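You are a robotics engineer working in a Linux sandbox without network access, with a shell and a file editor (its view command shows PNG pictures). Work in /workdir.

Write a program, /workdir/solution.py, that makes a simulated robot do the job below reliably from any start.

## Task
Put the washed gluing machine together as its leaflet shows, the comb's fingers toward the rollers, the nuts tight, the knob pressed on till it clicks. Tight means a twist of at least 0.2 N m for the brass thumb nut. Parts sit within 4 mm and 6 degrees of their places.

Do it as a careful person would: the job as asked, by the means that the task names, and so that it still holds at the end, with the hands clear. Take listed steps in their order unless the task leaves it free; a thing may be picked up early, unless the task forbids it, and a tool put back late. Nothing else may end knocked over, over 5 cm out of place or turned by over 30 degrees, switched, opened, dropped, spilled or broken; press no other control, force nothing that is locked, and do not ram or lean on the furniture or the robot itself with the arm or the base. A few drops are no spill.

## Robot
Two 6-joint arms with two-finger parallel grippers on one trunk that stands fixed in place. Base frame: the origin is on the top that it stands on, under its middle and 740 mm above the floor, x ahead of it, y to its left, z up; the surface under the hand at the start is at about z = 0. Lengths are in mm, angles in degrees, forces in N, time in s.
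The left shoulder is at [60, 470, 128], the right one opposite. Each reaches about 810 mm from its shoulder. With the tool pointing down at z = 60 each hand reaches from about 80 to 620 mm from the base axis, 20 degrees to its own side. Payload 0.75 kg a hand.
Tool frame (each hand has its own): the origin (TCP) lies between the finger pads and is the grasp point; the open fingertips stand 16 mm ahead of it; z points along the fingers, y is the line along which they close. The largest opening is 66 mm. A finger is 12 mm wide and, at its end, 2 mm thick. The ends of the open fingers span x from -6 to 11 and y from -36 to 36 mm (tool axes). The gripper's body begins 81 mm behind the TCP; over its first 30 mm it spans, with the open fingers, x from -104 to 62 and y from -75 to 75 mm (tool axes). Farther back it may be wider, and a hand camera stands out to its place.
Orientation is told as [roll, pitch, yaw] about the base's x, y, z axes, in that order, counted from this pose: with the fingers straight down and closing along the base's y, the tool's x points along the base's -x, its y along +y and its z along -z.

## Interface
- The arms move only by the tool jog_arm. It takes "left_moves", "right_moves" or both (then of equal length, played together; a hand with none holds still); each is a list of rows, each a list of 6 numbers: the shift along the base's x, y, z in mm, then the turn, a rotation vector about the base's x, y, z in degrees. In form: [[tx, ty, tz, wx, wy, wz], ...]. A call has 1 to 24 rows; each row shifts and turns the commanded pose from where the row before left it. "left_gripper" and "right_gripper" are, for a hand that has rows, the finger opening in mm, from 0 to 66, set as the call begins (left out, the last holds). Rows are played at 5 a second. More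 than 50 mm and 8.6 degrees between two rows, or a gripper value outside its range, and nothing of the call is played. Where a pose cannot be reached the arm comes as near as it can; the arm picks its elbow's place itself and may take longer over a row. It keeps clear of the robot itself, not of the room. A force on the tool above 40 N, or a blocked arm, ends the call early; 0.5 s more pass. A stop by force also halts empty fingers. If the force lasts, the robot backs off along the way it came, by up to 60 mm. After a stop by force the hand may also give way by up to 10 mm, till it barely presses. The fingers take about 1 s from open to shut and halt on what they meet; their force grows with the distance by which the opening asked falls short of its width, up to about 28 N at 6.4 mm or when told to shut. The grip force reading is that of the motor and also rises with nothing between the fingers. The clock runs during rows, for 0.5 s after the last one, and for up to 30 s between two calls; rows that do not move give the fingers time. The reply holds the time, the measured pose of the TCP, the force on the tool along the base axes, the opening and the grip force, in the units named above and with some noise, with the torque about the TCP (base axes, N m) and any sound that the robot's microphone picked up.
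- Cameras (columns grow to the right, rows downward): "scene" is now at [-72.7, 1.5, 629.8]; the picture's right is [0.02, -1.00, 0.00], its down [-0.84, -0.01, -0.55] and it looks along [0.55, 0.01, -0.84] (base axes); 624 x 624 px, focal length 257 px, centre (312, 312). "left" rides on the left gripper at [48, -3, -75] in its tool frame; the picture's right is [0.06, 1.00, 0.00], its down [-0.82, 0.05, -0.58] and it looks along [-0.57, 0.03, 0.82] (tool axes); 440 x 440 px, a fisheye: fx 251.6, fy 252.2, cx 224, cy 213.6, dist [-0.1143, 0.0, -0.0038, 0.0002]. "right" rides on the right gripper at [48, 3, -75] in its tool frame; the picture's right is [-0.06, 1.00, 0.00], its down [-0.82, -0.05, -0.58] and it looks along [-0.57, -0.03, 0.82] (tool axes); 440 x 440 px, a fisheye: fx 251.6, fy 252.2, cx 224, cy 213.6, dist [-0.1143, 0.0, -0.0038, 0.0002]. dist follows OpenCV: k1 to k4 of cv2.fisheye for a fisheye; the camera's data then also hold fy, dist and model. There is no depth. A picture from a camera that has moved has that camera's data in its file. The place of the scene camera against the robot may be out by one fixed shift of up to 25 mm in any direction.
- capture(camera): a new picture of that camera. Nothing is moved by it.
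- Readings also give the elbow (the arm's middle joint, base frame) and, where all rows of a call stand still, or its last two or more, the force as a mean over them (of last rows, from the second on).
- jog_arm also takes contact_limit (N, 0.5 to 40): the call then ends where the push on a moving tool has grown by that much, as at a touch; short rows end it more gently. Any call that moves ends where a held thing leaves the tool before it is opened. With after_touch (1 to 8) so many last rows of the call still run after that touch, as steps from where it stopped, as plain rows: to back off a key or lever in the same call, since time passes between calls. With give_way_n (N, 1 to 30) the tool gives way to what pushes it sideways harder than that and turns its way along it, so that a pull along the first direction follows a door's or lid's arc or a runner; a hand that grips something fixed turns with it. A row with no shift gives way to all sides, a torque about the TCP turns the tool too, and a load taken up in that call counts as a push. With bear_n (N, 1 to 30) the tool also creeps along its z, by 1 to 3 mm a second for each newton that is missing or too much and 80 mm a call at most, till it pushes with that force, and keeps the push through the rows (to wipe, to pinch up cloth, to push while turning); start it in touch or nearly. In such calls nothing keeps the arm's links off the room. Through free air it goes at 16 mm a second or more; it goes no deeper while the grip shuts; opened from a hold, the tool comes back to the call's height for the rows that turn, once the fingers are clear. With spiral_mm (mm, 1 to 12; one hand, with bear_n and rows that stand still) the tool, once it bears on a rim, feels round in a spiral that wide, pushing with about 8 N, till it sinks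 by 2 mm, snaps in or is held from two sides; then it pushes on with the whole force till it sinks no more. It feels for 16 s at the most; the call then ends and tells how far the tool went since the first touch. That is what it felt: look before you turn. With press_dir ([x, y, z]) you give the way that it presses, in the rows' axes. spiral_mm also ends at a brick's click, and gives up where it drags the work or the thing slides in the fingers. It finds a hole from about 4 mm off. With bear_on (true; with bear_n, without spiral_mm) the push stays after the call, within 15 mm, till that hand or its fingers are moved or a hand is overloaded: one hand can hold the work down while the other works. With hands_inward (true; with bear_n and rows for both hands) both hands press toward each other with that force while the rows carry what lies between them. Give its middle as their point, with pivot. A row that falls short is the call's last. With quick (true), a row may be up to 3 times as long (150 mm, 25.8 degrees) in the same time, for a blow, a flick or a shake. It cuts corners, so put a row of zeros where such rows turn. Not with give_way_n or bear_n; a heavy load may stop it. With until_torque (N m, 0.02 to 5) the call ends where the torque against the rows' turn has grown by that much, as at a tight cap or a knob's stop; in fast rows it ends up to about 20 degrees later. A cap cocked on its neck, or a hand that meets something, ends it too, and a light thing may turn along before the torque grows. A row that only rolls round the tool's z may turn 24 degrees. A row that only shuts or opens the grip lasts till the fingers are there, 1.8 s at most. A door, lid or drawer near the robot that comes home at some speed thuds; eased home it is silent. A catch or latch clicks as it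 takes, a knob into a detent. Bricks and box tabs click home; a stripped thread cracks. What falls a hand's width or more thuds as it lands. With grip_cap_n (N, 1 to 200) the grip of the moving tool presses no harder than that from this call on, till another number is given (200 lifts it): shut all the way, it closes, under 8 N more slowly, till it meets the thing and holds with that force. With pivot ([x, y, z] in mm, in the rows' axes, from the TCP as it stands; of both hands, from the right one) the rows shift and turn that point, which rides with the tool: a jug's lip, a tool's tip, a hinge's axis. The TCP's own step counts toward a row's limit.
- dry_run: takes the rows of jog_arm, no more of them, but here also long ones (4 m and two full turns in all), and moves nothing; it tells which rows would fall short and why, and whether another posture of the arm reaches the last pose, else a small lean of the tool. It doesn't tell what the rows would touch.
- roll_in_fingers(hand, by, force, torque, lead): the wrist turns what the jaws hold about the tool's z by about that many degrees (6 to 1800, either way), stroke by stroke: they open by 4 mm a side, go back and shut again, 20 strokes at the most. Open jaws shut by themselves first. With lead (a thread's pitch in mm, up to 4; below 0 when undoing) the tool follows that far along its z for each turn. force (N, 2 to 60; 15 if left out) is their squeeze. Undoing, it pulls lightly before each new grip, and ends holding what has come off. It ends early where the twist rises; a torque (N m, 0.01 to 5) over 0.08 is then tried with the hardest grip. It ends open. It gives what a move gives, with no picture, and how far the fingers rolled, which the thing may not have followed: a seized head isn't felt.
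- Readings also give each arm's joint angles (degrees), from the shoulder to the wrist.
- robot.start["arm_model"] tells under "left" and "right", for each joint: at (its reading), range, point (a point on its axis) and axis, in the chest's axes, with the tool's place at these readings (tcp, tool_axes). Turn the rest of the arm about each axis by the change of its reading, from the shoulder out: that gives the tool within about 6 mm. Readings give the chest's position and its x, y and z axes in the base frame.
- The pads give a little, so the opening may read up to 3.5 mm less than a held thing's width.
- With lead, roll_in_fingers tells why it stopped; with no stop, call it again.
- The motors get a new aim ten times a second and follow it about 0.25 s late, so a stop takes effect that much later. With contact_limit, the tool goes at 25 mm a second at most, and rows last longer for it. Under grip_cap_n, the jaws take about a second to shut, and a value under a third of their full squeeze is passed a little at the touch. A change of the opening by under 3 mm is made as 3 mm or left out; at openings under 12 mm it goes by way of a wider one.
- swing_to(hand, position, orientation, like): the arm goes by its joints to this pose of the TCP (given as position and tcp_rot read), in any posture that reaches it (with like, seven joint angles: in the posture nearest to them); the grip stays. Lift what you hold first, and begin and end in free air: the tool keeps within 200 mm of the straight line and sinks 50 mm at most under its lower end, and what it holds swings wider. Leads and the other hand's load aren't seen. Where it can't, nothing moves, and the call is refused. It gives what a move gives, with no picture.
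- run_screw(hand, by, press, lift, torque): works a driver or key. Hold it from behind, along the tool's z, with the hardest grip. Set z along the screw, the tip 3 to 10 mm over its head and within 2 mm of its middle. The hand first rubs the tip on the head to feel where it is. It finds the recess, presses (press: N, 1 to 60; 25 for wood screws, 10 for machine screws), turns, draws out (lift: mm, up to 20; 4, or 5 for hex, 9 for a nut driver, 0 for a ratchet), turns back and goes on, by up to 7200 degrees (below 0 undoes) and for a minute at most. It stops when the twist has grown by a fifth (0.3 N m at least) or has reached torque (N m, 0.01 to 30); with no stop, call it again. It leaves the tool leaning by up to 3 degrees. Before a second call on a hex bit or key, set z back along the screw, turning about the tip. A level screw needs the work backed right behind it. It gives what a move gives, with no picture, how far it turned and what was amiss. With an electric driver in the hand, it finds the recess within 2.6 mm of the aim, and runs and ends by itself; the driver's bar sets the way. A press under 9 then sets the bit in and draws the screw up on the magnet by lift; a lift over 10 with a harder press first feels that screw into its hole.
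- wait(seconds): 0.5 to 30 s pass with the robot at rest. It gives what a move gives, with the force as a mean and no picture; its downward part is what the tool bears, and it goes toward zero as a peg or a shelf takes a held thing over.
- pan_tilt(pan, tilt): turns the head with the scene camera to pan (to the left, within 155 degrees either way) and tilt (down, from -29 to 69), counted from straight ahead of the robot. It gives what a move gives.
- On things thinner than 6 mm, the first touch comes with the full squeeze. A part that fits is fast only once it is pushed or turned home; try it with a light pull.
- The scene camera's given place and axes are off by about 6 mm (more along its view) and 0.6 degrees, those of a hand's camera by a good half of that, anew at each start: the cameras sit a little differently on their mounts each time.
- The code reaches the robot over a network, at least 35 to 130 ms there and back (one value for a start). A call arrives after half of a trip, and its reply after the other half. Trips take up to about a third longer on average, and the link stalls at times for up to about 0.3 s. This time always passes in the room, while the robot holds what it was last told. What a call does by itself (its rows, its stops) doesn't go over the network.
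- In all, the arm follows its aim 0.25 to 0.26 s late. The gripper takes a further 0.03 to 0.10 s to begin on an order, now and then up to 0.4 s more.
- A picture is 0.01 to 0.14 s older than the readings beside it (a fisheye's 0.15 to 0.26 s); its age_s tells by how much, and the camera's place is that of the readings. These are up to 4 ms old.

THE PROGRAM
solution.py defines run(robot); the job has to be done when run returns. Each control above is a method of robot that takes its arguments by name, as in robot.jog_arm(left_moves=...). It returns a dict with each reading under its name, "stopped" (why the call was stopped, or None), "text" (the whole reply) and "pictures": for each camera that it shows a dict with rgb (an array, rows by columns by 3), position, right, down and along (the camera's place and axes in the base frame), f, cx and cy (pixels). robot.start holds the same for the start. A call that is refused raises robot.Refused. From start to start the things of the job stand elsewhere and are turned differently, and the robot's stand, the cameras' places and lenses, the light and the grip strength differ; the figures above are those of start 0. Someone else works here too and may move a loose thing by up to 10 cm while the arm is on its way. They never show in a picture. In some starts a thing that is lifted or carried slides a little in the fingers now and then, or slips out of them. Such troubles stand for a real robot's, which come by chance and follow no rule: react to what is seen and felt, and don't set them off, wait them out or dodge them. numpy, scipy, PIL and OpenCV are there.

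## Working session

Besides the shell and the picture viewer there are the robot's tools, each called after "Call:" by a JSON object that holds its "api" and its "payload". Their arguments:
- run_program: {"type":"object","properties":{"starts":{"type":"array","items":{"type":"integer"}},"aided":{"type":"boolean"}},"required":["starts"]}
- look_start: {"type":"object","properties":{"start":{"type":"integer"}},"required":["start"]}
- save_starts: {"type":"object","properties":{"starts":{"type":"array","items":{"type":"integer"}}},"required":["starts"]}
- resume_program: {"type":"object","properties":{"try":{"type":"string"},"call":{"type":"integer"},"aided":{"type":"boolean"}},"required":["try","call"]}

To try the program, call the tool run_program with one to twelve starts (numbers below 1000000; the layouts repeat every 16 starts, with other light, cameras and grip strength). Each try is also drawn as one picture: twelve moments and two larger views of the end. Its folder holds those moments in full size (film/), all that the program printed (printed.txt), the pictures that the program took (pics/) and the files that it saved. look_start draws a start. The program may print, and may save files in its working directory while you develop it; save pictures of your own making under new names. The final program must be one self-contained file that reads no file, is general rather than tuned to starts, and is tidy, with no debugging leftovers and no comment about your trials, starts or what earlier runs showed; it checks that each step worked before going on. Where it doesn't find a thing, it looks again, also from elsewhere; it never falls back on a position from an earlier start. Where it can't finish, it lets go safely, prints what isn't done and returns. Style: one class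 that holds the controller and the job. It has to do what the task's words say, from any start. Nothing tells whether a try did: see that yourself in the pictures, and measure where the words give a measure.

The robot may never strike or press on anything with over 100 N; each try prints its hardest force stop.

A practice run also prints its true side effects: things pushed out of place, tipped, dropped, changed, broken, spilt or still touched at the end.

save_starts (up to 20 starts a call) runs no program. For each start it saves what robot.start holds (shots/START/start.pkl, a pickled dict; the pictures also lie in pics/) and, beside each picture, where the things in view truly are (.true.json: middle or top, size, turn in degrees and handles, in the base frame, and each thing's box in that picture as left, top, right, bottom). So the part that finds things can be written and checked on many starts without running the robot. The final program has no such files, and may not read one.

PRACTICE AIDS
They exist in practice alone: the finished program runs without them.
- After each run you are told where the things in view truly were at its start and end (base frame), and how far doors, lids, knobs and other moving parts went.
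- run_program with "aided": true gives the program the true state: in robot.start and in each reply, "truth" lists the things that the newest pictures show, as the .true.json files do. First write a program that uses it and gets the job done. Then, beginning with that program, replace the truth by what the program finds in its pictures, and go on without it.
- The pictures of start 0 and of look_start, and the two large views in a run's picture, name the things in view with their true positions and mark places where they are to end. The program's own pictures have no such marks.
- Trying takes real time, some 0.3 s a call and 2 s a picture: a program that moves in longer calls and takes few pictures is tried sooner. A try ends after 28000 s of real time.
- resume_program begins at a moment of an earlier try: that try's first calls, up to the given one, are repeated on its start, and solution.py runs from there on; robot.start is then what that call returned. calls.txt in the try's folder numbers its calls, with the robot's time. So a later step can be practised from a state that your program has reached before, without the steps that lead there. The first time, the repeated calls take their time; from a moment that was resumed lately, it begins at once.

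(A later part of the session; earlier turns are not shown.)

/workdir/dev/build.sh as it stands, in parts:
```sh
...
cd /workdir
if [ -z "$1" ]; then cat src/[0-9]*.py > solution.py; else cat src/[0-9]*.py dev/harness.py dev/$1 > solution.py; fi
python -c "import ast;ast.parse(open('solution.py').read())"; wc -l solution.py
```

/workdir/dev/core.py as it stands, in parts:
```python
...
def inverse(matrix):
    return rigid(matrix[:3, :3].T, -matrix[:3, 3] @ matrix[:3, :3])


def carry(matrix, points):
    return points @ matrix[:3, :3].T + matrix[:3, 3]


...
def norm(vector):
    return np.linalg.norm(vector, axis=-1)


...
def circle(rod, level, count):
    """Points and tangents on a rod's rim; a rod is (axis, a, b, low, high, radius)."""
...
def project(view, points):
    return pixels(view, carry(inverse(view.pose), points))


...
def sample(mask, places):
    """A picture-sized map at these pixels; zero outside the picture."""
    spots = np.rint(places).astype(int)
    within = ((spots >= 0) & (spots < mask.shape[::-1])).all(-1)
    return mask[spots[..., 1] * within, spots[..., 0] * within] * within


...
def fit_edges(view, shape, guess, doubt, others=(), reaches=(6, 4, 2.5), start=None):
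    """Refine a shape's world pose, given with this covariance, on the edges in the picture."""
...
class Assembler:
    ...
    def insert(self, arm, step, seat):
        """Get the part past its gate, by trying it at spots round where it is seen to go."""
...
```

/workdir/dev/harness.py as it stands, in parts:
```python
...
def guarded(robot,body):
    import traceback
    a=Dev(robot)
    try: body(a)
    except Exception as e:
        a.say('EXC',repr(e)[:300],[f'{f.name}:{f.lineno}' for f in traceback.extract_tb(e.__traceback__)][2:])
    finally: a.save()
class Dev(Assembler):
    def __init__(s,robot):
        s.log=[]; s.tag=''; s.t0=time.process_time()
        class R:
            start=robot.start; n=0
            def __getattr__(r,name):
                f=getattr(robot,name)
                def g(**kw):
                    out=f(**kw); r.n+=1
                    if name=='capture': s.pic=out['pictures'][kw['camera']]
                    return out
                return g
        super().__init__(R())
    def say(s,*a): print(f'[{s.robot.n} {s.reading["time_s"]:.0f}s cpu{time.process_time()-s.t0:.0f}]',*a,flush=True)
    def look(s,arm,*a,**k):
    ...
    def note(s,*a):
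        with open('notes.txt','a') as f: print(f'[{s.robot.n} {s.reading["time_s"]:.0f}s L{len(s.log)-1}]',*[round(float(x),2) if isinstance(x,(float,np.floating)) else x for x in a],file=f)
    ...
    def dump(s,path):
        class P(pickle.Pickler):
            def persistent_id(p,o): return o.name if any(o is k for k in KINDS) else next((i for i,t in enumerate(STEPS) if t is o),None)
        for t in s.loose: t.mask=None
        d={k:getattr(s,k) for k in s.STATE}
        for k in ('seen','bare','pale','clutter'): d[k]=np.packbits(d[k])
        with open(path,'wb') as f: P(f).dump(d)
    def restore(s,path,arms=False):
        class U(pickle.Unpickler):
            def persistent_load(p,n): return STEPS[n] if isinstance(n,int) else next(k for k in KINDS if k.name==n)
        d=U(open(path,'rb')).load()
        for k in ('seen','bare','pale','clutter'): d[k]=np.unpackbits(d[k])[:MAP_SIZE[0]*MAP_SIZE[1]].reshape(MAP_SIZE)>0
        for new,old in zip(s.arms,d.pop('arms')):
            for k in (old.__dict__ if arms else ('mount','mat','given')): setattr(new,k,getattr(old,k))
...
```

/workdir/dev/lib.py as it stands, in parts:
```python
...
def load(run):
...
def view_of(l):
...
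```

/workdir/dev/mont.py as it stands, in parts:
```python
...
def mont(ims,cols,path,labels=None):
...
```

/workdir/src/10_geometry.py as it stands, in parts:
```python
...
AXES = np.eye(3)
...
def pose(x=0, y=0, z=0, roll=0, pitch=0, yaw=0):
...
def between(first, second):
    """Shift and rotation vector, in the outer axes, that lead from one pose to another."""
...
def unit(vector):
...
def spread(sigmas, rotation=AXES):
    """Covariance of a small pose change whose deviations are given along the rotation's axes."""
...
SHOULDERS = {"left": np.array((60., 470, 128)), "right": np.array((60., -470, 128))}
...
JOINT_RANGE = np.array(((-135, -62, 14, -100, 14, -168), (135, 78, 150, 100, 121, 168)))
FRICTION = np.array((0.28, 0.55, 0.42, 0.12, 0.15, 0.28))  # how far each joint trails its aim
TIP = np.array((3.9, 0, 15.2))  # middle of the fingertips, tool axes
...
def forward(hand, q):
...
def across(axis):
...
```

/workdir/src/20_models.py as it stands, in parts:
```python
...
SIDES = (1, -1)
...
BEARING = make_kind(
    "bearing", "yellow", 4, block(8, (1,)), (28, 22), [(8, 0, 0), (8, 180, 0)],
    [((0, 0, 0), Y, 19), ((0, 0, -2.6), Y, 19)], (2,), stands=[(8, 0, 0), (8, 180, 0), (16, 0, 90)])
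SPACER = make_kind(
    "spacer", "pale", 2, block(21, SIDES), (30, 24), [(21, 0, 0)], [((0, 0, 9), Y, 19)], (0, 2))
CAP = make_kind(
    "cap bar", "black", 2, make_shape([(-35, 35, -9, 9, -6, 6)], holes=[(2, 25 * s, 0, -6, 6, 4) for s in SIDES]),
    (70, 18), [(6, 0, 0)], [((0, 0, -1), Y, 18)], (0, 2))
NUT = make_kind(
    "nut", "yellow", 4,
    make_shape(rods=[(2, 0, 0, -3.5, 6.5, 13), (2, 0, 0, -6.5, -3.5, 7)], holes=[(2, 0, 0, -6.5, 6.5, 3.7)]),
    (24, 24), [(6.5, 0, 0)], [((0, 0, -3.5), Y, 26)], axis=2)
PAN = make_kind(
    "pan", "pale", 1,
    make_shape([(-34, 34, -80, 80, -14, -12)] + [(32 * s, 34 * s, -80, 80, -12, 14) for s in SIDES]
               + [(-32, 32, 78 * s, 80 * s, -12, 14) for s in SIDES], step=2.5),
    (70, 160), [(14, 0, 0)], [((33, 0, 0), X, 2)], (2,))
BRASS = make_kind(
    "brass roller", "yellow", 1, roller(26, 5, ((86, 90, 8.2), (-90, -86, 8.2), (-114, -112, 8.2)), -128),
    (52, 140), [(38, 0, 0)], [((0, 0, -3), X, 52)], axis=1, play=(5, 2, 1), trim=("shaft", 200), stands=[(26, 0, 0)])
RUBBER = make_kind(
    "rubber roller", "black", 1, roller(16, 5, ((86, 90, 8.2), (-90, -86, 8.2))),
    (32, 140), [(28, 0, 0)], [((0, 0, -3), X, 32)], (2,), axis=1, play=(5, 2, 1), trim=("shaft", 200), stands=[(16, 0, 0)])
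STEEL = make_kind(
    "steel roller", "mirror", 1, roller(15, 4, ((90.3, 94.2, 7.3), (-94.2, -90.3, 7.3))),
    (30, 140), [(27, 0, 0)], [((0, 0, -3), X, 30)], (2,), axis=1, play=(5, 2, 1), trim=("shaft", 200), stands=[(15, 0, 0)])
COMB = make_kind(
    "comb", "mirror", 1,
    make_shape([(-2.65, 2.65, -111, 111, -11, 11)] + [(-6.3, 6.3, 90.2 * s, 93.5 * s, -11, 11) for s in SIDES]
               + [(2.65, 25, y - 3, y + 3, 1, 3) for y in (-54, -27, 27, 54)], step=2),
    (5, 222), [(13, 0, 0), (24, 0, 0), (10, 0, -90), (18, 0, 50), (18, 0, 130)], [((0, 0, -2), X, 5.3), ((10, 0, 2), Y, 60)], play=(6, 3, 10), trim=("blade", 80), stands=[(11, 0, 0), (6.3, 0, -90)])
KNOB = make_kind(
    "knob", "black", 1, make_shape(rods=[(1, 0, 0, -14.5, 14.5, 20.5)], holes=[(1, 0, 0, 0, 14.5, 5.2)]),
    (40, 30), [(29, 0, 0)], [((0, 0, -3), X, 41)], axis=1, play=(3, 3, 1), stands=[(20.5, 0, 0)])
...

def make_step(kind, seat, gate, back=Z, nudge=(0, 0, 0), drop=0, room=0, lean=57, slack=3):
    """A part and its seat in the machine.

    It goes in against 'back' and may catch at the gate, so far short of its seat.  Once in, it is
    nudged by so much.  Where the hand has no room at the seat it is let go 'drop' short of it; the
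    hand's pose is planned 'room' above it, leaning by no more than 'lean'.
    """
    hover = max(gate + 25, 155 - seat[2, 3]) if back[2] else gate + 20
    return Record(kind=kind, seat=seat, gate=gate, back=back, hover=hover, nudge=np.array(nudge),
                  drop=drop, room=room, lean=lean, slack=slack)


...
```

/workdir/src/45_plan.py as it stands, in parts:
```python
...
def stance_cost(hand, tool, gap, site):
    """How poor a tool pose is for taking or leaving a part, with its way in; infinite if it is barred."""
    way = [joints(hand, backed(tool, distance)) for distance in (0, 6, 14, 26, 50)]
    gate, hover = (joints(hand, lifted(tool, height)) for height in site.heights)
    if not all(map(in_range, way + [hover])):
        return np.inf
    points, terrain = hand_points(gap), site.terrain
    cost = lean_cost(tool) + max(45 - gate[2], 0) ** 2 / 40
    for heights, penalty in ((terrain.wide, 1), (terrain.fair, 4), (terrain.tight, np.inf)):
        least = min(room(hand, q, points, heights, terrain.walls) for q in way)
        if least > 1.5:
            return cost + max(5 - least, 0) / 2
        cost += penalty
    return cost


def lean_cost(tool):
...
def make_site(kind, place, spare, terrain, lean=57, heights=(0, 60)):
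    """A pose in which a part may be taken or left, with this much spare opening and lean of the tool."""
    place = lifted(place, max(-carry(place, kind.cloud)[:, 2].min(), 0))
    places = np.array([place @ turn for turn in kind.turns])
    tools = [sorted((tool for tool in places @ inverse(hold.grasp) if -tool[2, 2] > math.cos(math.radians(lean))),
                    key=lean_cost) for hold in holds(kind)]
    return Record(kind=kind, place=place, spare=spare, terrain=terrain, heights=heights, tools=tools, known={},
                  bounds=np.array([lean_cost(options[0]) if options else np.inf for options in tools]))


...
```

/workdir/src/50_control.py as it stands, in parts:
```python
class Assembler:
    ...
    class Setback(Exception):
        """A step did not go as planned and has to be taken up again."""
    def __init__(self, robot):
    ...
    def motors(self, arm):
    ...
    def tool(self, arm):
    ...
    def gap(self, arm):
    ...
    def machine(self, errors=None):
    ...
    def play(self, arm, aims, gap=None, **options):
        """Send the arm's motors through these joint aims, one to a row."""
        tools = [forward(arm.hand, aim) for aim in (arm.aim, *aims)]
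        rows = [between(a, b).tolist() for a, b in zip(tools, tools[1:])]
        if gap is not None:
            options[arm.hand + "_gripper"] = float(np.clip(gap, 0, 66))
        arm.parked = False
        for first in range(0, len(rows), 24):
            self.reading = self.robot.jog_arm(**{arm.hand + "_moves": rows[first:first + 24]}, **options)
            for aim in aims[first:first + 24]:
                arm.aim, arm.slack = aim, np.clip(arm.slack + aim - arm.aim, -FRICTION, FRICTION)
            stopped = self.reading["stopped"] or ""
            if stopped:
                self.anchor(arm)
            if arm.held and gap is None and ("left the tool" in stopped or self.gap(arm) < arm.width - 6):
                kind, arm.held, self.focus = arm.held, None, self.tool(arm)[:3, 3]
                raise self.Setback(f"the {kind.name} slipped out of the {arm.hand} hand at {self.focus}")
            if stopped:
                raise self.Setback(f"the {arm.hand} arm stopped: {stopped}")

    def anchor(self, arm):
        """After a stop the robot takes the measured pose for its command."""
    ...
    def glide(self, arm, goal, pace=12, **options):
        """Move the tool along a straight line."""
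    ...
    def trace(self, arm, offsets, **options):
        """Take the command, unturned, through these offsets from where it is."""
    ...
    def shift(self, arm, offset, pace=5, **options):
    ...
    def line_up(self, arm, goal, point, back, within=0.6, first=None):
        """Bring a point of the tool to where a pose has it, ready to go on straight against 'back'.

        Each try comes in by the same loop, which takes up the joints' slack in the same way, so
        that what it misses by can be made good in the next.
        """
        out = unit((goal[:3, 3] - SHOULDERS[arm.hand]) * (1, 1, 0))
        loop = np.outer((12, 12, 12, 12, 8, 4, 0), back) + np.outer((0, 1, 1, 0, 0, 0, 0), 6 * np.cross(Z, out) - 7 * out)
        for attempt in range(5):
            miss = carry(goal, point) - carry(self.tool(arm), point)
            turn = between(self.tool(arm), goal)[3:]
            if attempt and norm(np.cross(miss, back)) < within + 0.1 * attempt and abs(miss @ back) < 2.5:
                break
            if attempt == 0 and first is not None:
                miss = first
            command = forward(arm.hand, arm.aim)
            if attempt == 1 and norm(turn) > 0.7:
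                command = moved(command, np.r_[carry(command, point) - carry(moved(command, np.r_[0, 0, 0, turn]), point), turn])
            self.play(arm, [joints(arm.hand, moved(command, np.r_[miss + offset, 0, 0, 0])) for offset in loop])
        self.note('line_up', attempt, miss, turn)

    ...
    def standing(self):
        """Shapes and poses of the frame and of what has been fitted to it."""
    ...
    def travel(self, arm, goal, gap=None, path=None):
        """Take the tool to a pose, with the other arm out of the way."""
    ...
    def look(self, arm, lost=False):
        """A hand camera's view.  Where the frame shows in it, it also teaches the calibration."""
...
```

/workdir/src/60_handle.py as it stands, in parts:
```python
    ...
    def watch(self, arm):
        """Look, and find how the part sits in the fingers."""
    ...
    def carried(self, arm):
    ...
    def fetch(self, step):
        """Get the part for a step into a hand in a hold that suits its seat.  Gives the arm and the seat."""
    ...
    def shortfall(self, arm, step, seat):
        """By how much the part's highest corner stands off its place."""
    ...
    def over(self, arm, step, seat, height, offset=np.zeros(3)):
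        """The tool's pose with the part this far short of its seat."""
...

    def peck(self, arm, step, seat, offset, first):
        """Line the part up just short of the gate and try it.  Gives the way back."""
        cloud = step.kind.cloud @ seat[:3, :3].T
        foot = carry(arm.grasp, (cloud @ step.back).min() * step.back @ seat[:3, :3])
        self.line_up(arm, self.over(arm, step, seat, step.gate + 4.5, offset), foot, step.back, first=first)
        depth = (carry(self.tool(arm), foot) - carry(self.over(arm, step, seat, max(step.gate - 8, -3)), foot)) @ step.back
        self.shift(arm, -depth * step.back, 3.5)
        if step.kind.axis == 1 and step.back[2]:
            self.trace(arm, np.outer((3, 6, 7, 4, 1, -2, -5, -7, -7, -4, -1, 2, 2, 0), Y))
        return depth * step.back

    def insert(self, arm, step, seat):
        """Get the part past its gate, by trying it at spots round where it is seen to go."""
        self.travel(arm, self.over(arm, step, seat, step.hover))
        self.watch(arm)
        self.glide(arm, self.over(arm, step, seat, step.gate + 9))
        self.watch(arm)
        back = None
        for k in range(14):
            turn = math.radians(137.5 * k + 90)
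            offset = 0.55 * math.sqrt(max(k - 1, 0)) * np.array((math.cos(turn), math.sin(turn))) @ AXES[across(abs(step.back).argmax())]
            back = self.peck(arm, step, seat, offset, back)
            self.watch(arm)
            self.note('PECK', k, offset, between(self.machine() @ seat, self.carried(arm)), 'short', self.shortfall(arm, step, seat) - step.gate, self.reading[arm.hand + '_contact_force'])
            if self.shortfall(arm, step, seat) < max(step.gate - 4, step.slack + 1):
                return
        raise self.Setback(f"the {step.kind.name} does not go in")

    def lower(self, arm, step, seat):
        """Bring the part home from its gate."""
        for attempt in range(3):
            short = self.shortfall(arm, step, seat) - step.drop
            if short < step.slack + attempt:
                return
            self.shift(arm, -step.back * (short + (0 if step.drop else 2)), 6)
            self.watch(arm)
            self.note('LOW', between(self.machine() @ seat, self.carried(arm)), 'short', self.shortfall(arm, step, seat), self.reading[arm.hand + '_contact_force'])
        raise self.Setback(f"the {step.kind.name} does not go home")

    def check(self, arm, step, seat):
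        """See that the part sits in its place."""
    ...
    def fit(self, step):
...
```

View /workdir/runs/022_start28/film.png

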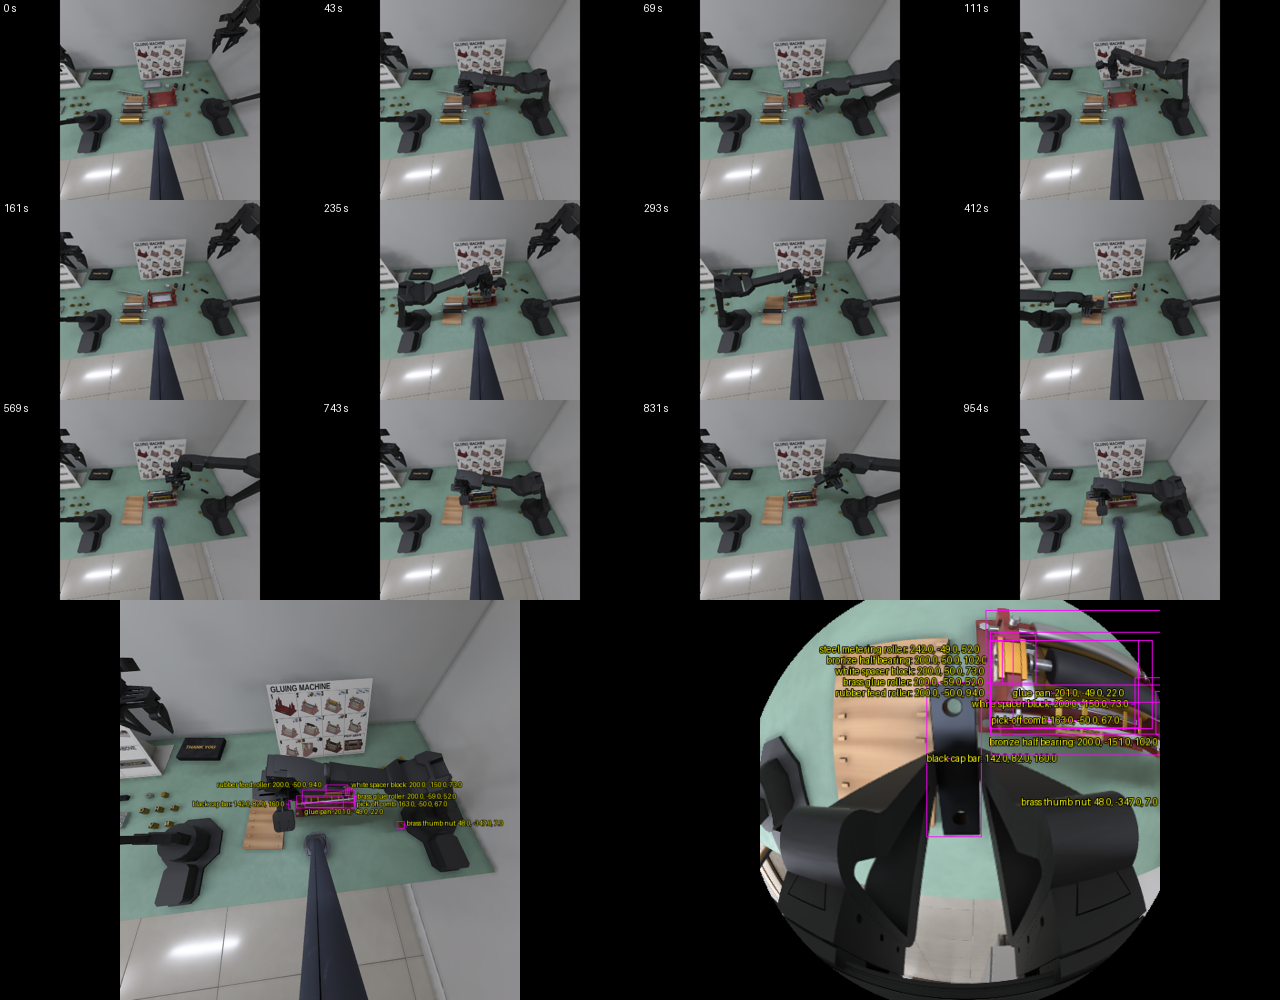

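View /tmp/a.png

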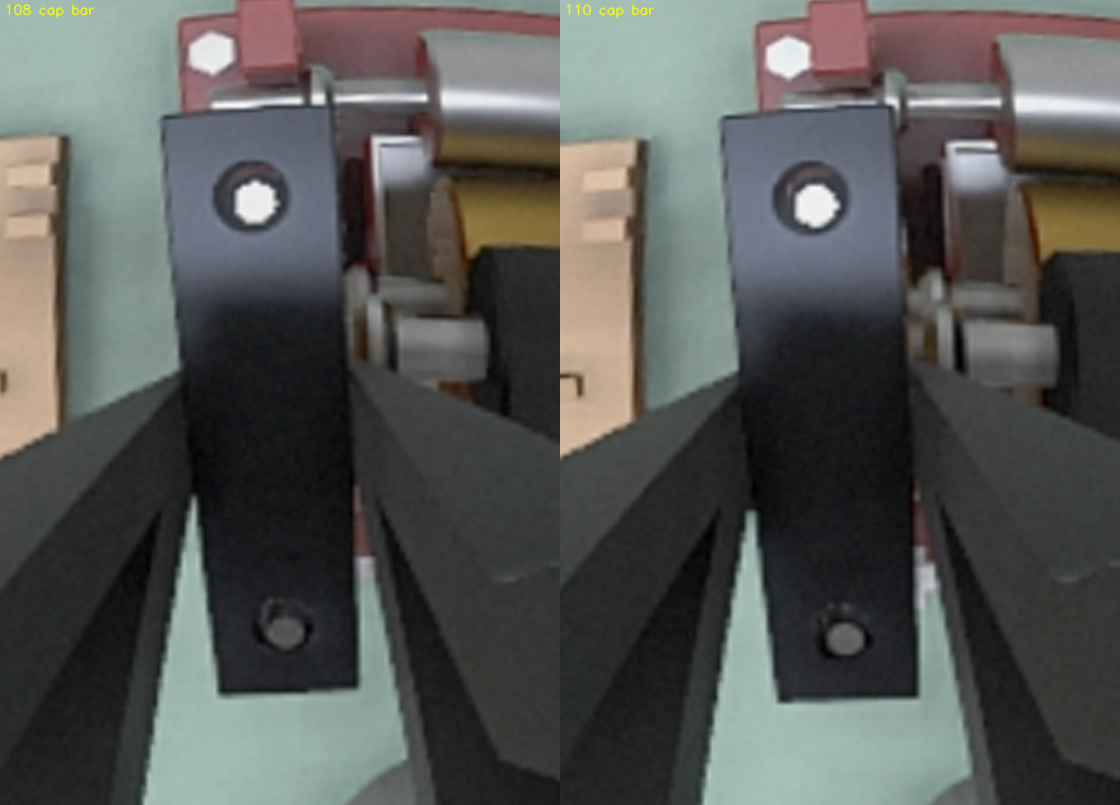

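```bash
cd /workdir && tail -12 runs/022_start28/notes.txt | cut -c1-170; python - <<'EOF'
import sys; sys.path.insert(0,'dev')
from lib import *
D=pickle.load(open('runs/022_start28/log.pkl','rb'))
for i in (81,82,105,106,107,108,109,110,len(D['log'])-2,len(D['log'])-1):
    l=D['log'][i]; M=inverse(l['machine'])@l['tool']; print(i,l['motors'],M[:3,3],M[:3,2],M[:3,0],l['gap'])
EOF
```

```text
[535 908s L161] hold 0.84 131 [ 0.45  0.21 -1.90 -0.20 -0.28  0.03] frame 0.87 22
[537 912s L161] set [-2.67 -1.09 -0.01  0.09  0.07  0.53]
[543 923s L163] PLAN cap bar right 3.48 True [ 286.18 -295.89    5.59] tool z [ 0.14 -0.06 -0.99] x [ 0.91 -0.38  0.16]
[546 932s L164] scan [(np.float64(1.54), array([ 0.42,  0.18, -1.25, -0.52, -0.29, -0.10]))]
[546 932s L164] refit 0.78 [-0.02  0.02 -0.16 -0.31 -0.13 -0.06]
[550 940s L164] line_up 3 [0.58 0.63 0.30] [-0.14  0.01  0.02]
[551 940s L165] refit 0.66 [ 0.39  0.20 -1.08 -0.12  0.10  0.17]
[552 942s L165] miss [ 0.11 -1.12 -0.16  0.53  0.05 -0.23]
[553 943s L165] gap 17.5
[555 945s L166] hold 0.85 129 [-1.19 -0.18 -1.02  0.00 -1.97 -0.27] frame 0.76 5
[557 950s L167] hold 0.78 131 [-0.18  0.09  0.00  0.06  1.01 -0.40] frame 0.80 269
[559 952s L168] hold 0.78 130 [ 0.05 -0.13  0.39 -0.26  0.08  0.57] frame 0.80 244
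81 [  73.62   56.64   22.52    0.50  106.07 -102.15] [  8.69  90.86 154.15] [-0.01 -0.09 -1.00] [ 1.00 -0.05 -0.01] 18.2
82 [  73.64   49.75   35.12    0.61   95.84 -104.39] [  7.95  88.93 153.21] [ 0.01 -0.01 -1.00] [ 1.00 -0.01  0.01] 18.6
105 [  78.94   51.17   31.91   -9.07   95.08 -100.19] [ -4.45 106.35 159.83] [ 0.18 -0.00 -0.98] [ 0.98 -0.01  0.18] 17.5
106 [ 78.94  50.42  33.74  -9.19  94.71 -99.93] [ -4.71 102.39 157.35] [ 0.18 -0.02 -0.98] [ 0.98 -0.01  0.18] 17.5
107 [ 78.89  49.04  39.13  -8.95  90.43 -99.83] [ -5.36 100.21 142.18] [ 0.18 -0.01 -0.98] [0.98 0.00 0.18] 17.5
108 [ 78.88  47.85  41.62  -8.97  88.07 -99.41] [ -5.33  99.39 139.94] [ 0.18  0.01 -0.98] [ 0.98 -0.00  0.18] 17.5
109 [ 78.86  46.85  43.47  -8.99  86.16 -99.06] [ -5.23  99.43 139.72] [ 0.19  0.03 -0.98] [ 0.98 -0.01  0.19] 17.5
110 [ 78.94  46.14  44.94  -9.31  84.68 -98.61] [ -5.03  99.50 138.83] [ 0.19  0.04 -0.98] [ 0.98 -0.01  0.19] 17.5
167 [  76.24   52.24   32.24  -10.75   97.49 -100.54] [ 23.32  89.66 149.79] [ 0.19 -0.08 -0.98] [ 0.98 -0.05  0.20] 17.5
168 [ 76.33  50.52  35.06 -10.63  95.00 -99.76] [ 22.35  89.68 150.76] [ 0.20 -0.06 -0.98] [ 0.98 -0.05  0.20] 17.5
```

```bash
cd /workdir && python - <<'EOF'
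import sys; sys.path.insert(0,'dev')
from lib import *
ims=[];c=[]
for run in ('022_start28','022_start19'):
    D=load(run)
    for i,l in enumerate(D['log']):
        if any(n=='cap bar' for n,_ in l['fitted']): continue
        for x in (25,-25):
            for y in (100,-100):
                p=carry(l['machine'],np.array((x,y,121.))); d=l['pose'][:3,3]-p
                c.append((norm(d)/ (norm(d[:2])/norm(d)+1e-3),run,i,p))
    c.sort(key=lambda t:t[0]); n=0
    for sc,r,i,p in c:
        v=view_of(D['log'][i]); u=project(v,p+np.outer((-12,0,12),Z))
        if not sample(v.free,u).all() or D['log'][i]['held']: continue
        a,b=u[1].astype(int)
        if min(a,b)<36 or max(a,b)>400: continue
        im=cv2.resize((255*(v.rgb[b-35:b+35,a-35:a+35]/255)**.7).astype(np.uint8),None,fx=5,fy=5,interpolation=cv2.INTER_CUBIC)
        for z in (109.6,120,132):
            q=((project(v,p+(z-121)*Z)-(a-35,b-35)+.5)*5).astype(int); cv2.circle(im,tuple(q),2,(0,255,255),-1)
        ims.append(im); n+=1
        if n==4: break
    c=[]
mont(ims,4,'/tmp/a.png',['']*8)
EOF
```

```text
(no output)
```

View /tmp/a.png

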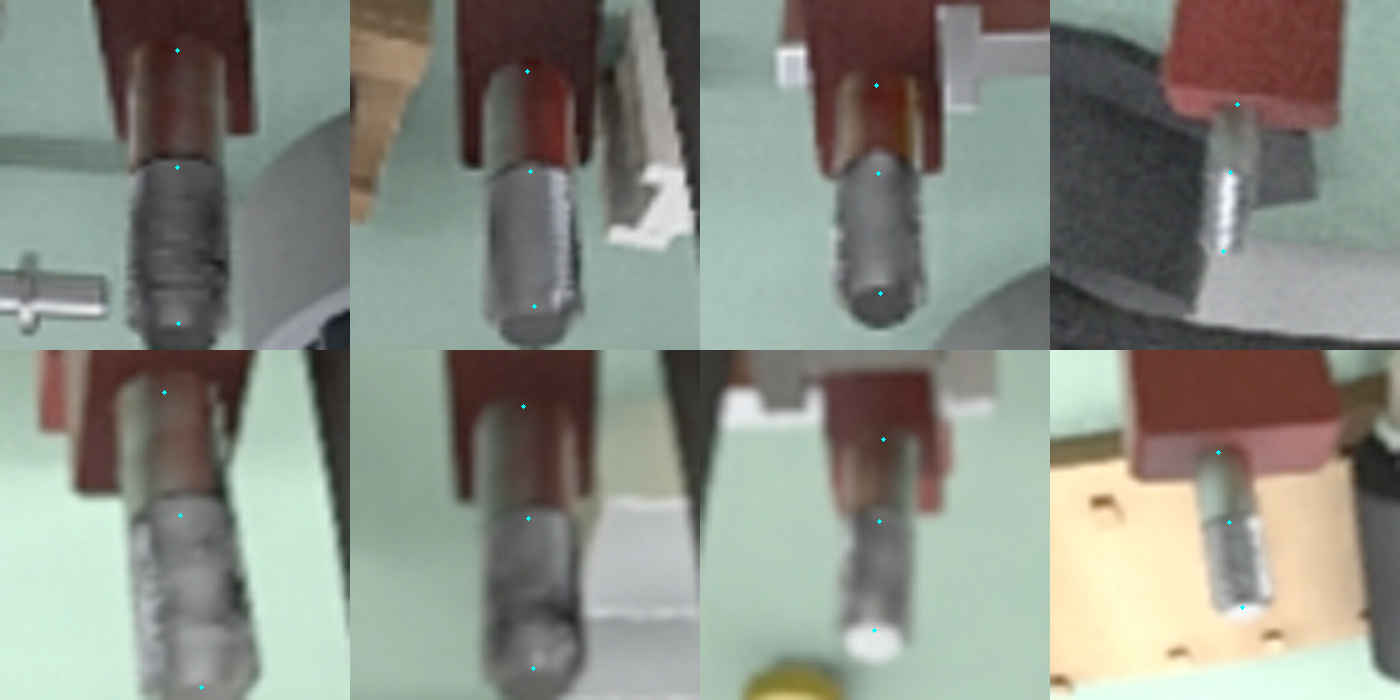

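```bash
cd /workdir && for r in 19 22 28; do sed -n '/===== 5/,/===== 6/p' runs/022_start$r/notes.txt | grep -vE "scan|refit|=====" | cut -c1-150 | sed -E 's/([0-9]\.[0-9])[0-9]/\1/g; s/ +/ /g'; done; grep -rhoE "[^.;]*(reach|short)[^.;]*[.;][^.]*" runs/0[01]*/printed.txt | sort | uniq -c | sort -rn | cut -c1-250 | head -5
```

```text
[164 300s L47] PLAN steel roller left 4.0 True [288.6 255.3 22.3] tool z [-0.0 0.2 -0.9] x [-0.2 0.9 0.3]
[168 312s L48] line_up 1 [-0.0 -0.1 0.4] [ 0.2 -0.1 0.2]
[170 313s L49] miss [-1.5 -0.8 -1.2 0.0 0.4 0.3]
[171 314s L49] gap 29.3
[173 317s L50] hold 0.6 218 [ 0.5 0.5 -1.7 -0.0 -0.5 0.0] frame 0.6 248
[176 326s L51] hold 0.6 214 [ 1.6 -0.1 -1.0 -0.0 0.4 0.0] frame 0.7 272
[178 328s L52] hold 0.6 219 [-0.5 -0.1 1.1 0.0 -1.3 -0.0] frame 0.7 286
[180 333s L52] line_up 2 [ 0.1 -0.4 -1.1] [-0.1 -0.0 0.0]
[183 337s L53] hold 0.6 226 [-0.2 0.0 -0.3 -0.1 -3.7 0.2] frame 0.7 294
[183 337s L53] PECK 0 [0.0 0.0 0.0] [-0.4 -0.3 8.7 4.3 0.4 -0.0] short -12.1 [5.4, -8.2, -3.2]
[185 338s L54] hold 0.7 218 [ 0.2 -0.0 0.0 -0.0 0.3 0.0] frame 0.7 280
[185 338s L54] LOW [ 0.1 -0.7 7.6 3.8 0.3 -0.1] short 15.1 [3.5, -6.6, 0.5]
[190 347s L56] CHECK 0.4 154.0 [ 1.1 1.0 -2.3 0.3 0.0 0.0]
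[190 347s L56] DONE 6 call 190
[154 272s L47] PLAN steel roller left 1.5 True [316.2 257.4 25.0] tool z [ 0.0 -0.0 -1.0] x [ 0.1 -0.9 0.0]
[158 284s L48] line_up 1 [ 0.4 -0.8 -0.3] [-0.1 0.4 0.3]
[160 285s L49] miss [ 0.2 0.5 -0.6 0.3 -0.3 0.2]
[161 287s L49] gap 29.0
[163 289s L50] hold 0.7 206 [-0.1 0.1 -1.8 -0.0 1.8 -0.1] frame 0.0 0
[165 294s L51] hold 0.7 204 [ 0.5 0.0 -0.7 -0.0 0.1 -0.0] frame 0.7 182
[167 296s L52] hold 0.7 202 [-0.2 -0.0 -0.1 0.0 0.0 0.0] frame 0.7 289
[169 301s L52] line_up 2 [ 0.1 0.5 -1.8] [0.0 0.2 0.1]
[172 306s L53] hold 0.6 197 [-0.1 0.0 2.2 -0.0 -0.4 -0.3] frame 0.7 301
[172 306s L53] PECK 0 [0.0 0.0 0.0] [-0.3 2.5 3.3 1.5 0.2 0.2] short -22.8 [2.1, -0.6, -4.6]
[177 314s L55] CHECK 0.4 158.7 [ 0.4 0.6 -1.3 0.1 -0.0 -0.0]
[177 314s L55] DONE 6 call 177
[149 253s L44] PLAN steel roller left 1.6 True [174.6 187.5 24.7] tool z [ 0.0 0.1 -0.9] x [-0.0 -0.9 -0.1]
[155 267s L45] line_up 2 [-0.1 -0.3 1.0] [-0.0 -0.1 -0.0]
[157 269s L46] miss [ 0.9 0.7 -0.8 -0.2 -0.0 0.1]
[158 270s L46] gap 28.9
[160 272s L47] hold 0.7 195 [ 1.2 0.3 -1.7 0.0 -0.2 0.1] frame 0.0 0
[163 281s L48] hold 0.5 190 [-0.0 -0.0 -0.7 -0.0 0.2 0.0] frame 0.6 38
[165 283s L49] hold 0.6 187 [ 0.0 -0.0 -0.3 0.0 0.2 0.0] frame 0.7 155
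[167 287s L49] line_up 2 [-0.2 -0.1 -0.3] [-0.3 -0.0 0.2]
[170 292s L50] hold 0.6 197 [-0.5 0.3 5.7 -0.0 -1.0 -0.1] frame 0.7 268
[170 292s L50] PECK 0 [0.0 0.0 0.0] [-0.0 1.3 1.0 0.6 0.3 0.1] short -26.8 [1.2, -2.1, -5.3]
[175 300s L52] CHECK 0.4 154.9 [ 0.9 0.7 -1.4 -0.4 0.0 0.0]
[175 300s L52] DONE 6 call 175
      3 unreachable left [313. -26
      2 unreachable left [313. -46
      1 unreachable left [515.5        143
      1 unreachable left [353.  49
      1 unreachable left [343. -16
```

```bash
cd /workdir && python - <<'EOF'
p='src/60_handle.py'; s=open(p).read()
a=s.index('    def peck(self'); b=s.index('    def lower(self')
s=s[:a]+'''    def peck(self, arm, step, seat, offset, first):
        """Line the part up just short of its gates and try it.  Gives whether it passed, and the way back."""
        cloud = step.kind.cloud @ seat[:3, :3].T
        foot = carry(arm.grasp, (cloud @ step.back).min() * step.back @ seat[:3, :3])
        self.line_up(arm, self.over(arm, step, seat, step.gate + 4.5, offset), foot, step.back, first=first)
        way = np.zeros(3)
        for gate in step.gates:
            goal = self.over(arm, step, seat, max(gate - 8, -3))
            stroke = (carry(goal, foot) - carry(self.tool(arm), foot)) @ step.back * step.back
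            self.shift(arm, stroke, 3.5)
            way -= stroke
            for rubbed in (False, True):
                self.watch(arm)
                self.note('PECK', rubbed, offset, between(self.machine() @ seat, self.carried(arm)), 'short', self.shortfall(arm, step, seat) - gate, self.reading[arm.hand + '_contact_force'])
                if self.shortfall(arm, step, seat) < max(gate - 4, step.slack + 1):
                    break
                if rubbed or not step.rub:
                    return False, way
                self.rub(arm)
        return True, way

    def rub(self, arm):
        """Work the hand to and fro, so that a part that has caught on an edge slides off it."""
        out = unit((self.tool(arm)[:3, 3] - SHOULDERS[arm.hand]) * (1, 1, 0))
        self.trace(arm, np.outer((3, 6, 7, 4, 1, -2, -5, -7, -7, -4, -1, 2, 5, 6, 3, 0), out)
                   + np.outer((2, 4, 5, 5, 5, 4, 2, 0, -2, -4, -5, -5, -4, -2, 0, 0), np.cross(Z, out)))

    def insert(self, arm, step, seat):
        """Get the part past its gates, by trying it at spots round where it is seen to go."""
        self.travel(arm, self.over(arm, step, seat, step.hover))
        self.watch(arm)
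        self.glide(arm, self.over(arm, step, seat, step.gate + 9))
        self.watch(arm)
        way = None
        for k in range(14):
            turn = math.radians(137.5 * k + 90)
            offset = 0.55 * math.sqrt(max(k - 1, 0)) * np.array((math.cos(turn), math.sin(turn))) @ AXES[across(abs(step.back).argmax())]
            passed, way = self.peck(arm, step, seat, offset, way)
            if passed:
                return
        raise self.Setback(f"the {step.kind.name} does not go in")

'''+s[b:]
open(p,'w').write(s)

p='src/50_control.py'; s=open(p).read()
s=s.replace('''        tools = [forward(arm.hand, aim) for aim in (arm.aim, *aims)]
        rows = [between(a, b).tolist() for a, b in zip(tools, tools[1:])]
''','''        aims = list(np.clip(aims, *AIM_RANGE))
        tools = [forward(arm.hand, aim) for aim in (arm.aim, *aims)]
        rows = [between(a, b).tolist() for a, b in zip(tools, tools[1:])]
        if any(norm(row[:3]) > 50 or norm(row[3:]) > 8.6 for row in rows):
            self.anchor(arm)
            raise self.Setback(f"the {arm.hand} arm is at the end of its reach")
''')
s=s.replace('''            if stopped:
                self.anchor(arm)
''','''            self.note('TEXT', self.reading["text"][:260]) if "reach" in self.reading["text"] or "command" in self.reading["text"] else None
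            if stopped or "pose is now the measured" in self.reading["text"]:
                self.anchor(arm)
''')
s=s.replace('''            if attempt == 0 and first is not None:
                miss = first
''','''            if attempt == 0 and first is not None:
                miss = first
            elif norm(miss) > 25:
                raise self.Setback(f"the {arm.hand} arm does not get to where it is sent")
''')
open(p,'w').write(s)

p='src/10_geometry.py'; s=open(p).read()
s=s.replace("FRICTION = np","AIM_RANGE = JOINT_RANGE + np.array(((-5,), (5,)))\nFRICTION = np")
open(p,'w').write(s)

p='src/20_models.py'; s=open(p).read()
a=s.index('def make_step')
s=s[:a]+'''def make_step(kind, seat, gates, back=Z, nudge=(0, 0, 0), drop=0, room=0, lean=57, slack=3, rub=False):
    """A part and its seat in the machine.

    It goes in against 'back' and may catch at the gates, so far short of its seat; there it may be
    rubbed in.  Once in, it is nudged by so much.  Where the hand has no room at the seat it is let go
    'drop' short of it, give or take the slack; the hand's pose is planned 'room' above it, leaning by
    no more than 'lean'.
    """
    hover = max(gates[0] + 25, 155 - seat[2, 3]) if back[2] else gates[0] + 20
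    return Record(kind=kind, seat=seat, gate=gates[0], gates=gates, back=back, hover=hover, nudge=np.array(nudge),
                  drop=drop, room=room, lean=lean, slack=slack, rub=rub)


STEPS = (  # in the leaflet's order
    [make_step(BEARING, pose(0, 100 * s, 42.3), [75.3], nudge=(0, 4 * s, 0), drop=6, room=8, slack=4.5) for s in SIDES]
    + [make_step(PAN, pose(0, 0, 21.3), [10], drop=3, room=4, slack=6),
       make_step(BRASS, pose(0, 0, 50.3), [8.2], rub=True),
       make_step(COMB, pose(-46, 0, 65.3), [18]),
       make_step(STEEL, pose(42, 0, 50.3), [29.3], drop=11, room=27, slack=5, rub=True)]
    + [make_step(SPACER, pose(0, 100 * s, 71.3), [59.3], nudge=(0, 4 * s, 0)) for s in SIDES]
    + [make_step(RUBBER, pose(0, 0, 92.3), [8.2], rub=True)]
    + [make_step(BEARING, pose(0, 100 * s, 100.3, roll=180), [17.3]) for s in SIDES]
    + [make_step(CAP, pose(0, 100 * s, 115.6), [22.4, 10], rub=True) for s in SIDES]
    + [make_step(NUT, pose(x, 100 * s, 128.1), [10.4], lean=3) for s in SIDES for x in (25, -25)]
    + [make_step(KNOB, pose(0, -128.5, 50.3), [14], back=-Y)])
'''
open(p,'w').write(s)

p='src/45_plan.py'; s=open(p).read()
s=s.replace("cost = lean_cost(tool) + max(45 - gate[2], 0) ** 2 / 40","cost = lean_cost(tool) + max(45 - gate[2], 0) ** 2 / 40 + (gate[5] / site.twist) ** 2")
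s=s.replace("heights=heights, tools=tools,","heights=heights, tools=tools, twist=40 if lean < 10 else 200,")
open(p,'w').write(s)

p='dev/harness.py'; s=open(p).read()
s=s.replace('''        super().__init__(R())
''','''        r=R()
        if 'left_position' not in r.start or 'left' not in r.start.get('pictures',{}) or 'scene' not in r.start['pictures']:
            r.start=dict(robot.wait(seconds=0.5)); r.start['pictures']={h:robot.capture(camera=h)['pictures'][h] for h in ('left','right')}; r.n=3
        super().__init__(r)
''')
open(p,'w').write(s)
EOF
cat > dev/e_nut.py <<'EOF'
def body(a):
    S=os.getcwd().split('start')[-1]
    a.restore(f'/workdir/runs/022_start{S}/ck13.pkl',arms=True)
    for arm in a.arms: arm.width=18
    step=STEPS[13]; a.tag='nut'
    arm,seat=a.fetch(step)
    a.travel(arm,a.over(arm,step,seat,step.hover)); a.watch(arm)
    a.glide(arm,a.over(arm,step,seat,step.gate+9)); a.watch(arm)
    a.say('grasp',arm.grasp[:3,3],'q',a.motors(arm))
    ok,way=a.peck(arm,step,seat,np.zeros(3),None)
    a.say('at',between(a.machine()@seat,a.carried(arm)),a.reading[arm.hand+'_contact_force'])
    a.dump('nut.pkl'); a.say('call',a.robot.n)
    for by in (90,360,1800,1800):
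        a.reading=a.robot.roll_in_fingers(hand=arm.hand,by=by,lead=1.0,torque=0.3)
        a.say(a.reading['stopped'],a.reading['text'][:420].replace('\n',' | '))
        a.anchor(arm); arm.held=None
        v=a.look(arm); fit=fit_edges(v,NUT.shape,a.machine()@seat,spread((1,1,5,3,3,1)),a.standing(),start=a.tool(arm)@arm.grasp)
        a.say('nut',fit.score,between(a.machine()@seat,fit.pose),'tool',(inverse(a.machine())@a.tool(arm))[:3,3],'q',a.motors(arm),a.gap(arm))
        a.log[-1]['found']=[('nut',fit.pose,1)]
def run(robot): guarded(robot,body)
EOF
dev/build.sh e_nut.py
```

```text
1604 solution.py
```

Call:
{"api": "resume_program", "payload": {"try": "022_start19", "call": 448}}

```text
start 19: the program ran to its end; ended at 1095 s after 34 calls; force stops 0; side effects: none; picture: runs/023_start19/film.png
truly, at the start (base frame, mm): 
truly, at the end (base frame, mm): glue pan middle [301.0, -49.0, 22.0], turned 90.0 degrees; bronze half bearing middle [300.0, -150.0, 44.0], turned 90.0 degrees; white spacer block middle [300.0, -150.0, 73.0], turned 90.0 degrees; bronze half bearing middle [300.0, -150.0, 102.0], turned -90.0 degrees; black cap bar middle [300.0, -151.0, 117.0], turned 90.0 degrees; white spacer block middle [300.0, 50.0, 73.0], turned -90.0 degrees; bronze half bearing middle [300.0, 50.0, 102.0], turned 90.0 degrees; black cap bar middle [300.0, 50.0, 117.0], turned 90.0 degrees; brass glue roller middle [300.0, -58.0, 52.0], turned -180.0 degrees; rubber feed roller middle [300.0, -50.0, 94.0], turned 0.0 degrees; steel metering roller middle [342.0, -49.0, 52.0], turned 0.0 degrees; pick-off comb middle [263.0, -50.0, 67.0], turned -90.0 degrees; brass thumb nut middle [307.0, -201.0, 7.0], turned 142.0 degrees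; brass thumb nut middle [325.0, 50.0, 134.0], turned -43.0 degrees; brass thumb nut middle [397.0, -216.0, 7.0], turned 151.0 degrees; brass thumb nut middle [259.0, -424.0, 7.0], turned -65.0 degrees
s cpu3] call 26
[27 865s cpu3] None time_s: 865.1 | left_position: [321.1, 41.5, 143.2] | left_tcp_rot: [5.6, 1.3, -148.9] | left_contact_force: [0.1, -0.7, 1.4] | left_mean force: [0.46, -0.65, 1.79] | left_moment: [0.0, -0.05, 0.07] | left_finger_gap: 39.2 | left_grasp_force: 0.1 | left_joint angles: [59.2, 25.7, 0.0, 70.2, -1.3, 78.5, -89.6] | left_elbow: [153.8, 312.0, 373.0] | right_position: [342.9, -408.4, 284.3] | right_tcp_rot: [-4.5, -0.9, 3.4] | right_contact_force
[28 865s cpu3] nut 0.6705155439842295 [-0.95 -0.62  5.44  2.13 -2.98  0.01] tool [ 23.61 100.59 144.14] q [-59.17  36.94  58.91   1.35  78.56  89.59] 39.2
[29 946s cpu3] None time_s: 945.8 | left_position: [325.1, 38.8, 140.0] | left_tcp_rot: [1.0, 5.1, 152.6] | left_contact_force: [-1.7, 2.9, -0.1] | left_mean force: [-1.42, 2.69, -0.04] | left_moment: [0.11, -0.02, 0.02] | left_finger_gap: 65.9 | left_grasp_force: 0.0 | left_joint angles: [59.1, 27.3, 0.0, 68.1, -1.9, 79.7, -148.1] | left_elbow: [158.1, 306.0, 367.0] | right_position: [342.8, -408.4, 284.3] | right_tcp_rot: [-4.5, -0.8, 3.4] | right_contact_fo
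[30 946s cpu3] nut 0.3520392795999678 [ 0.58 -1.75 -1.88 -1.25 -0.17  0.01] tool [ 27.85  98.33 141.39] q [-59.14  38.52  56.91   1.86  79.71 148.05] 65.9
[31 1023s cpu3] None time_s: 1022.6 | left_position: [324.1, 39.5, 145.4] | left_tcp_rot: [0.1, 5.5, 150.7] | left_contact_force: [-2.2, 3.7, -0.3] | left_mean force: [-1.58, 3.13, -0.38] | left_moment: [-0.02, -0.04, 0.04] | left_finger_gap: 65.9 | left_grasp_force: 0.1 | left_joint angles: [59.6, 26.9, 0.0, 67.8, -2.8, 80.5, -149.5] | left_elbow: [156.2, 307.0, 368.9] | right_position: [342.8, -408.5, 284.2] | right_tcp_rot: [-4.5, -0.8, 3.4] | right_contact_
[32 1023s cpu3] nut 0.7256652597804324 [-1.21  0.16  4.14 -0.14  1.39  0.00] tool [ 26.92  99.01 146.84] q [-59.53  38.21  56.41   2.72  80.59 149.44] 65.9
[33 1095s cpu3] None time_s: 1094.8 | left_position: [323.4, 39.1, 150.1] | left_tcp_rot: [-0.2, 5.7, 152.3] | left_contact_force: [-1.5, 3.0, -0.6] | left_mean force: [-1.44, 2.7, -0.22] | left_moment: [0.03, -0.02, 0.03] | left_finger_gap: 65.8 | left_grasp_force: 0.1 | left_joint angles: [59.8, 26.9, 0.0, 66.9, -3.3, 81.5, -147.6] | left_elbow: [155.1, 307.1, 368.9] | right_position: [342.7, -408.5, 284.2] | right_tcp_rot: [-4.5, -0.8, 3.4] | right_contact_f
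[34 1095s cpu3] nut 0.6976730715987969 [-1.13  0.01  2.74 -0.81  0.83  0.00] tool [ 26.09  98.76 150.79] q [-59.83  38.18  55.56   3.23  81.55 147.52] 65.8
```

```bash
cd /workdir; head -4 runs/023_start19/printed.txt | cut -c1-200; cat runs/023_start19/notes.txt | cut -c1-200 | sed -E 's/([0-9]\.[0-9])[0-9]/\1/g; s/ +/ /g'; tail -9 runs/023_start19/calls.txt; python dev/v.py 023_start19 "[4,5,6,7,8,9]" 2 3 "(90,300,110,340)"
```

```text
[21 850s cpu3] grasp [-0.15  0.63 14.78] q [-59.09  39.14  51.20   1.28  87.45   0.45]
[26 858s cpu3] at [ 0.39 -1.31  4.82  0.36 -0.10  0.51] [1.5, -1.0, 4.6]
[26 858s cpu3] call 26
[27 865s cpu3] None time_s: 865.1 | left_position: [321.1, 41.5, 143.2] | left_tcp_rot: [5.6, 1.3, -148.9] | left_contact_force: [0.1, -0.7, 1.4] | left_mean force: [0.46, -0.65, 1.79] | left_moment: 
[3 818s L-1] PLAN nut left 10.5 True [ 104.3 -108.5 5.6] tool z [ 0.0 0.0 -1.0] x [-0.7 -0.7 -0.0]
[7 830s L0] scan [(np.float64(1.5), array([ 0.7, -0.1, -4.0, -0.2, -0.2, -0.0]))]
[7 830s L0] refit 0.6 [ 0.4 0.3 -1.3 0.0 -0.2 0.0]
[11 838s L0] line_up 3 [-0.5 -0.2 0.2] [ 0.0 0.1 -0.2]
[12 838s L1] refit 0.6 [ 0.1 0.5 -0.1 0.3 -0.6 0.1]
[14 840s L1] miss [ 0.2 -1.2 -4.3 0.3 0.6 -0.3]
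[15 842s L1] gap 24.9
[17 844s L2] hold 0.7 77 [-1.0 0.5 -1.0 -0.1 2.6 -0.0] frame 0.7 189
[19 849s L3] hold 0.6 75 [ 0.2 -0.1 -0.1 -0.4 -3.1 0.0] frame 0.7 321
[21 850s L4] hold 0.7 75 [ 0.0 0.2 -0.0 0.1 3.4 -0.0] frame 0.7 287
[24 856s L4] line_up 3 [-0.2 0.6 -0.2] [ 0.0 0.2 -0.5]
[26 858s L5] hold 0.7 77 [-0.6 0.0 -0.2 -0.0 0.7 -0.0] frame 0.6 313
[26 858s L5] PECK False [0.0 0.0 0.0] [ 0.3 -1.3 4.8 0.3 -0.1 0.5] short -5.4 [1.5, -1.0, 4.6]
474 857.6 s capture
475 865.1 s roll_in_fingers
476 865.1 s capture
477 945.8 s roll_in_fingers
478 945.9 s capture
479 1022.6 s roll_in_fingers
480 1022.7 s capture
481 1094.8 s roll_in_fingers
482 1094.9 s capture
```

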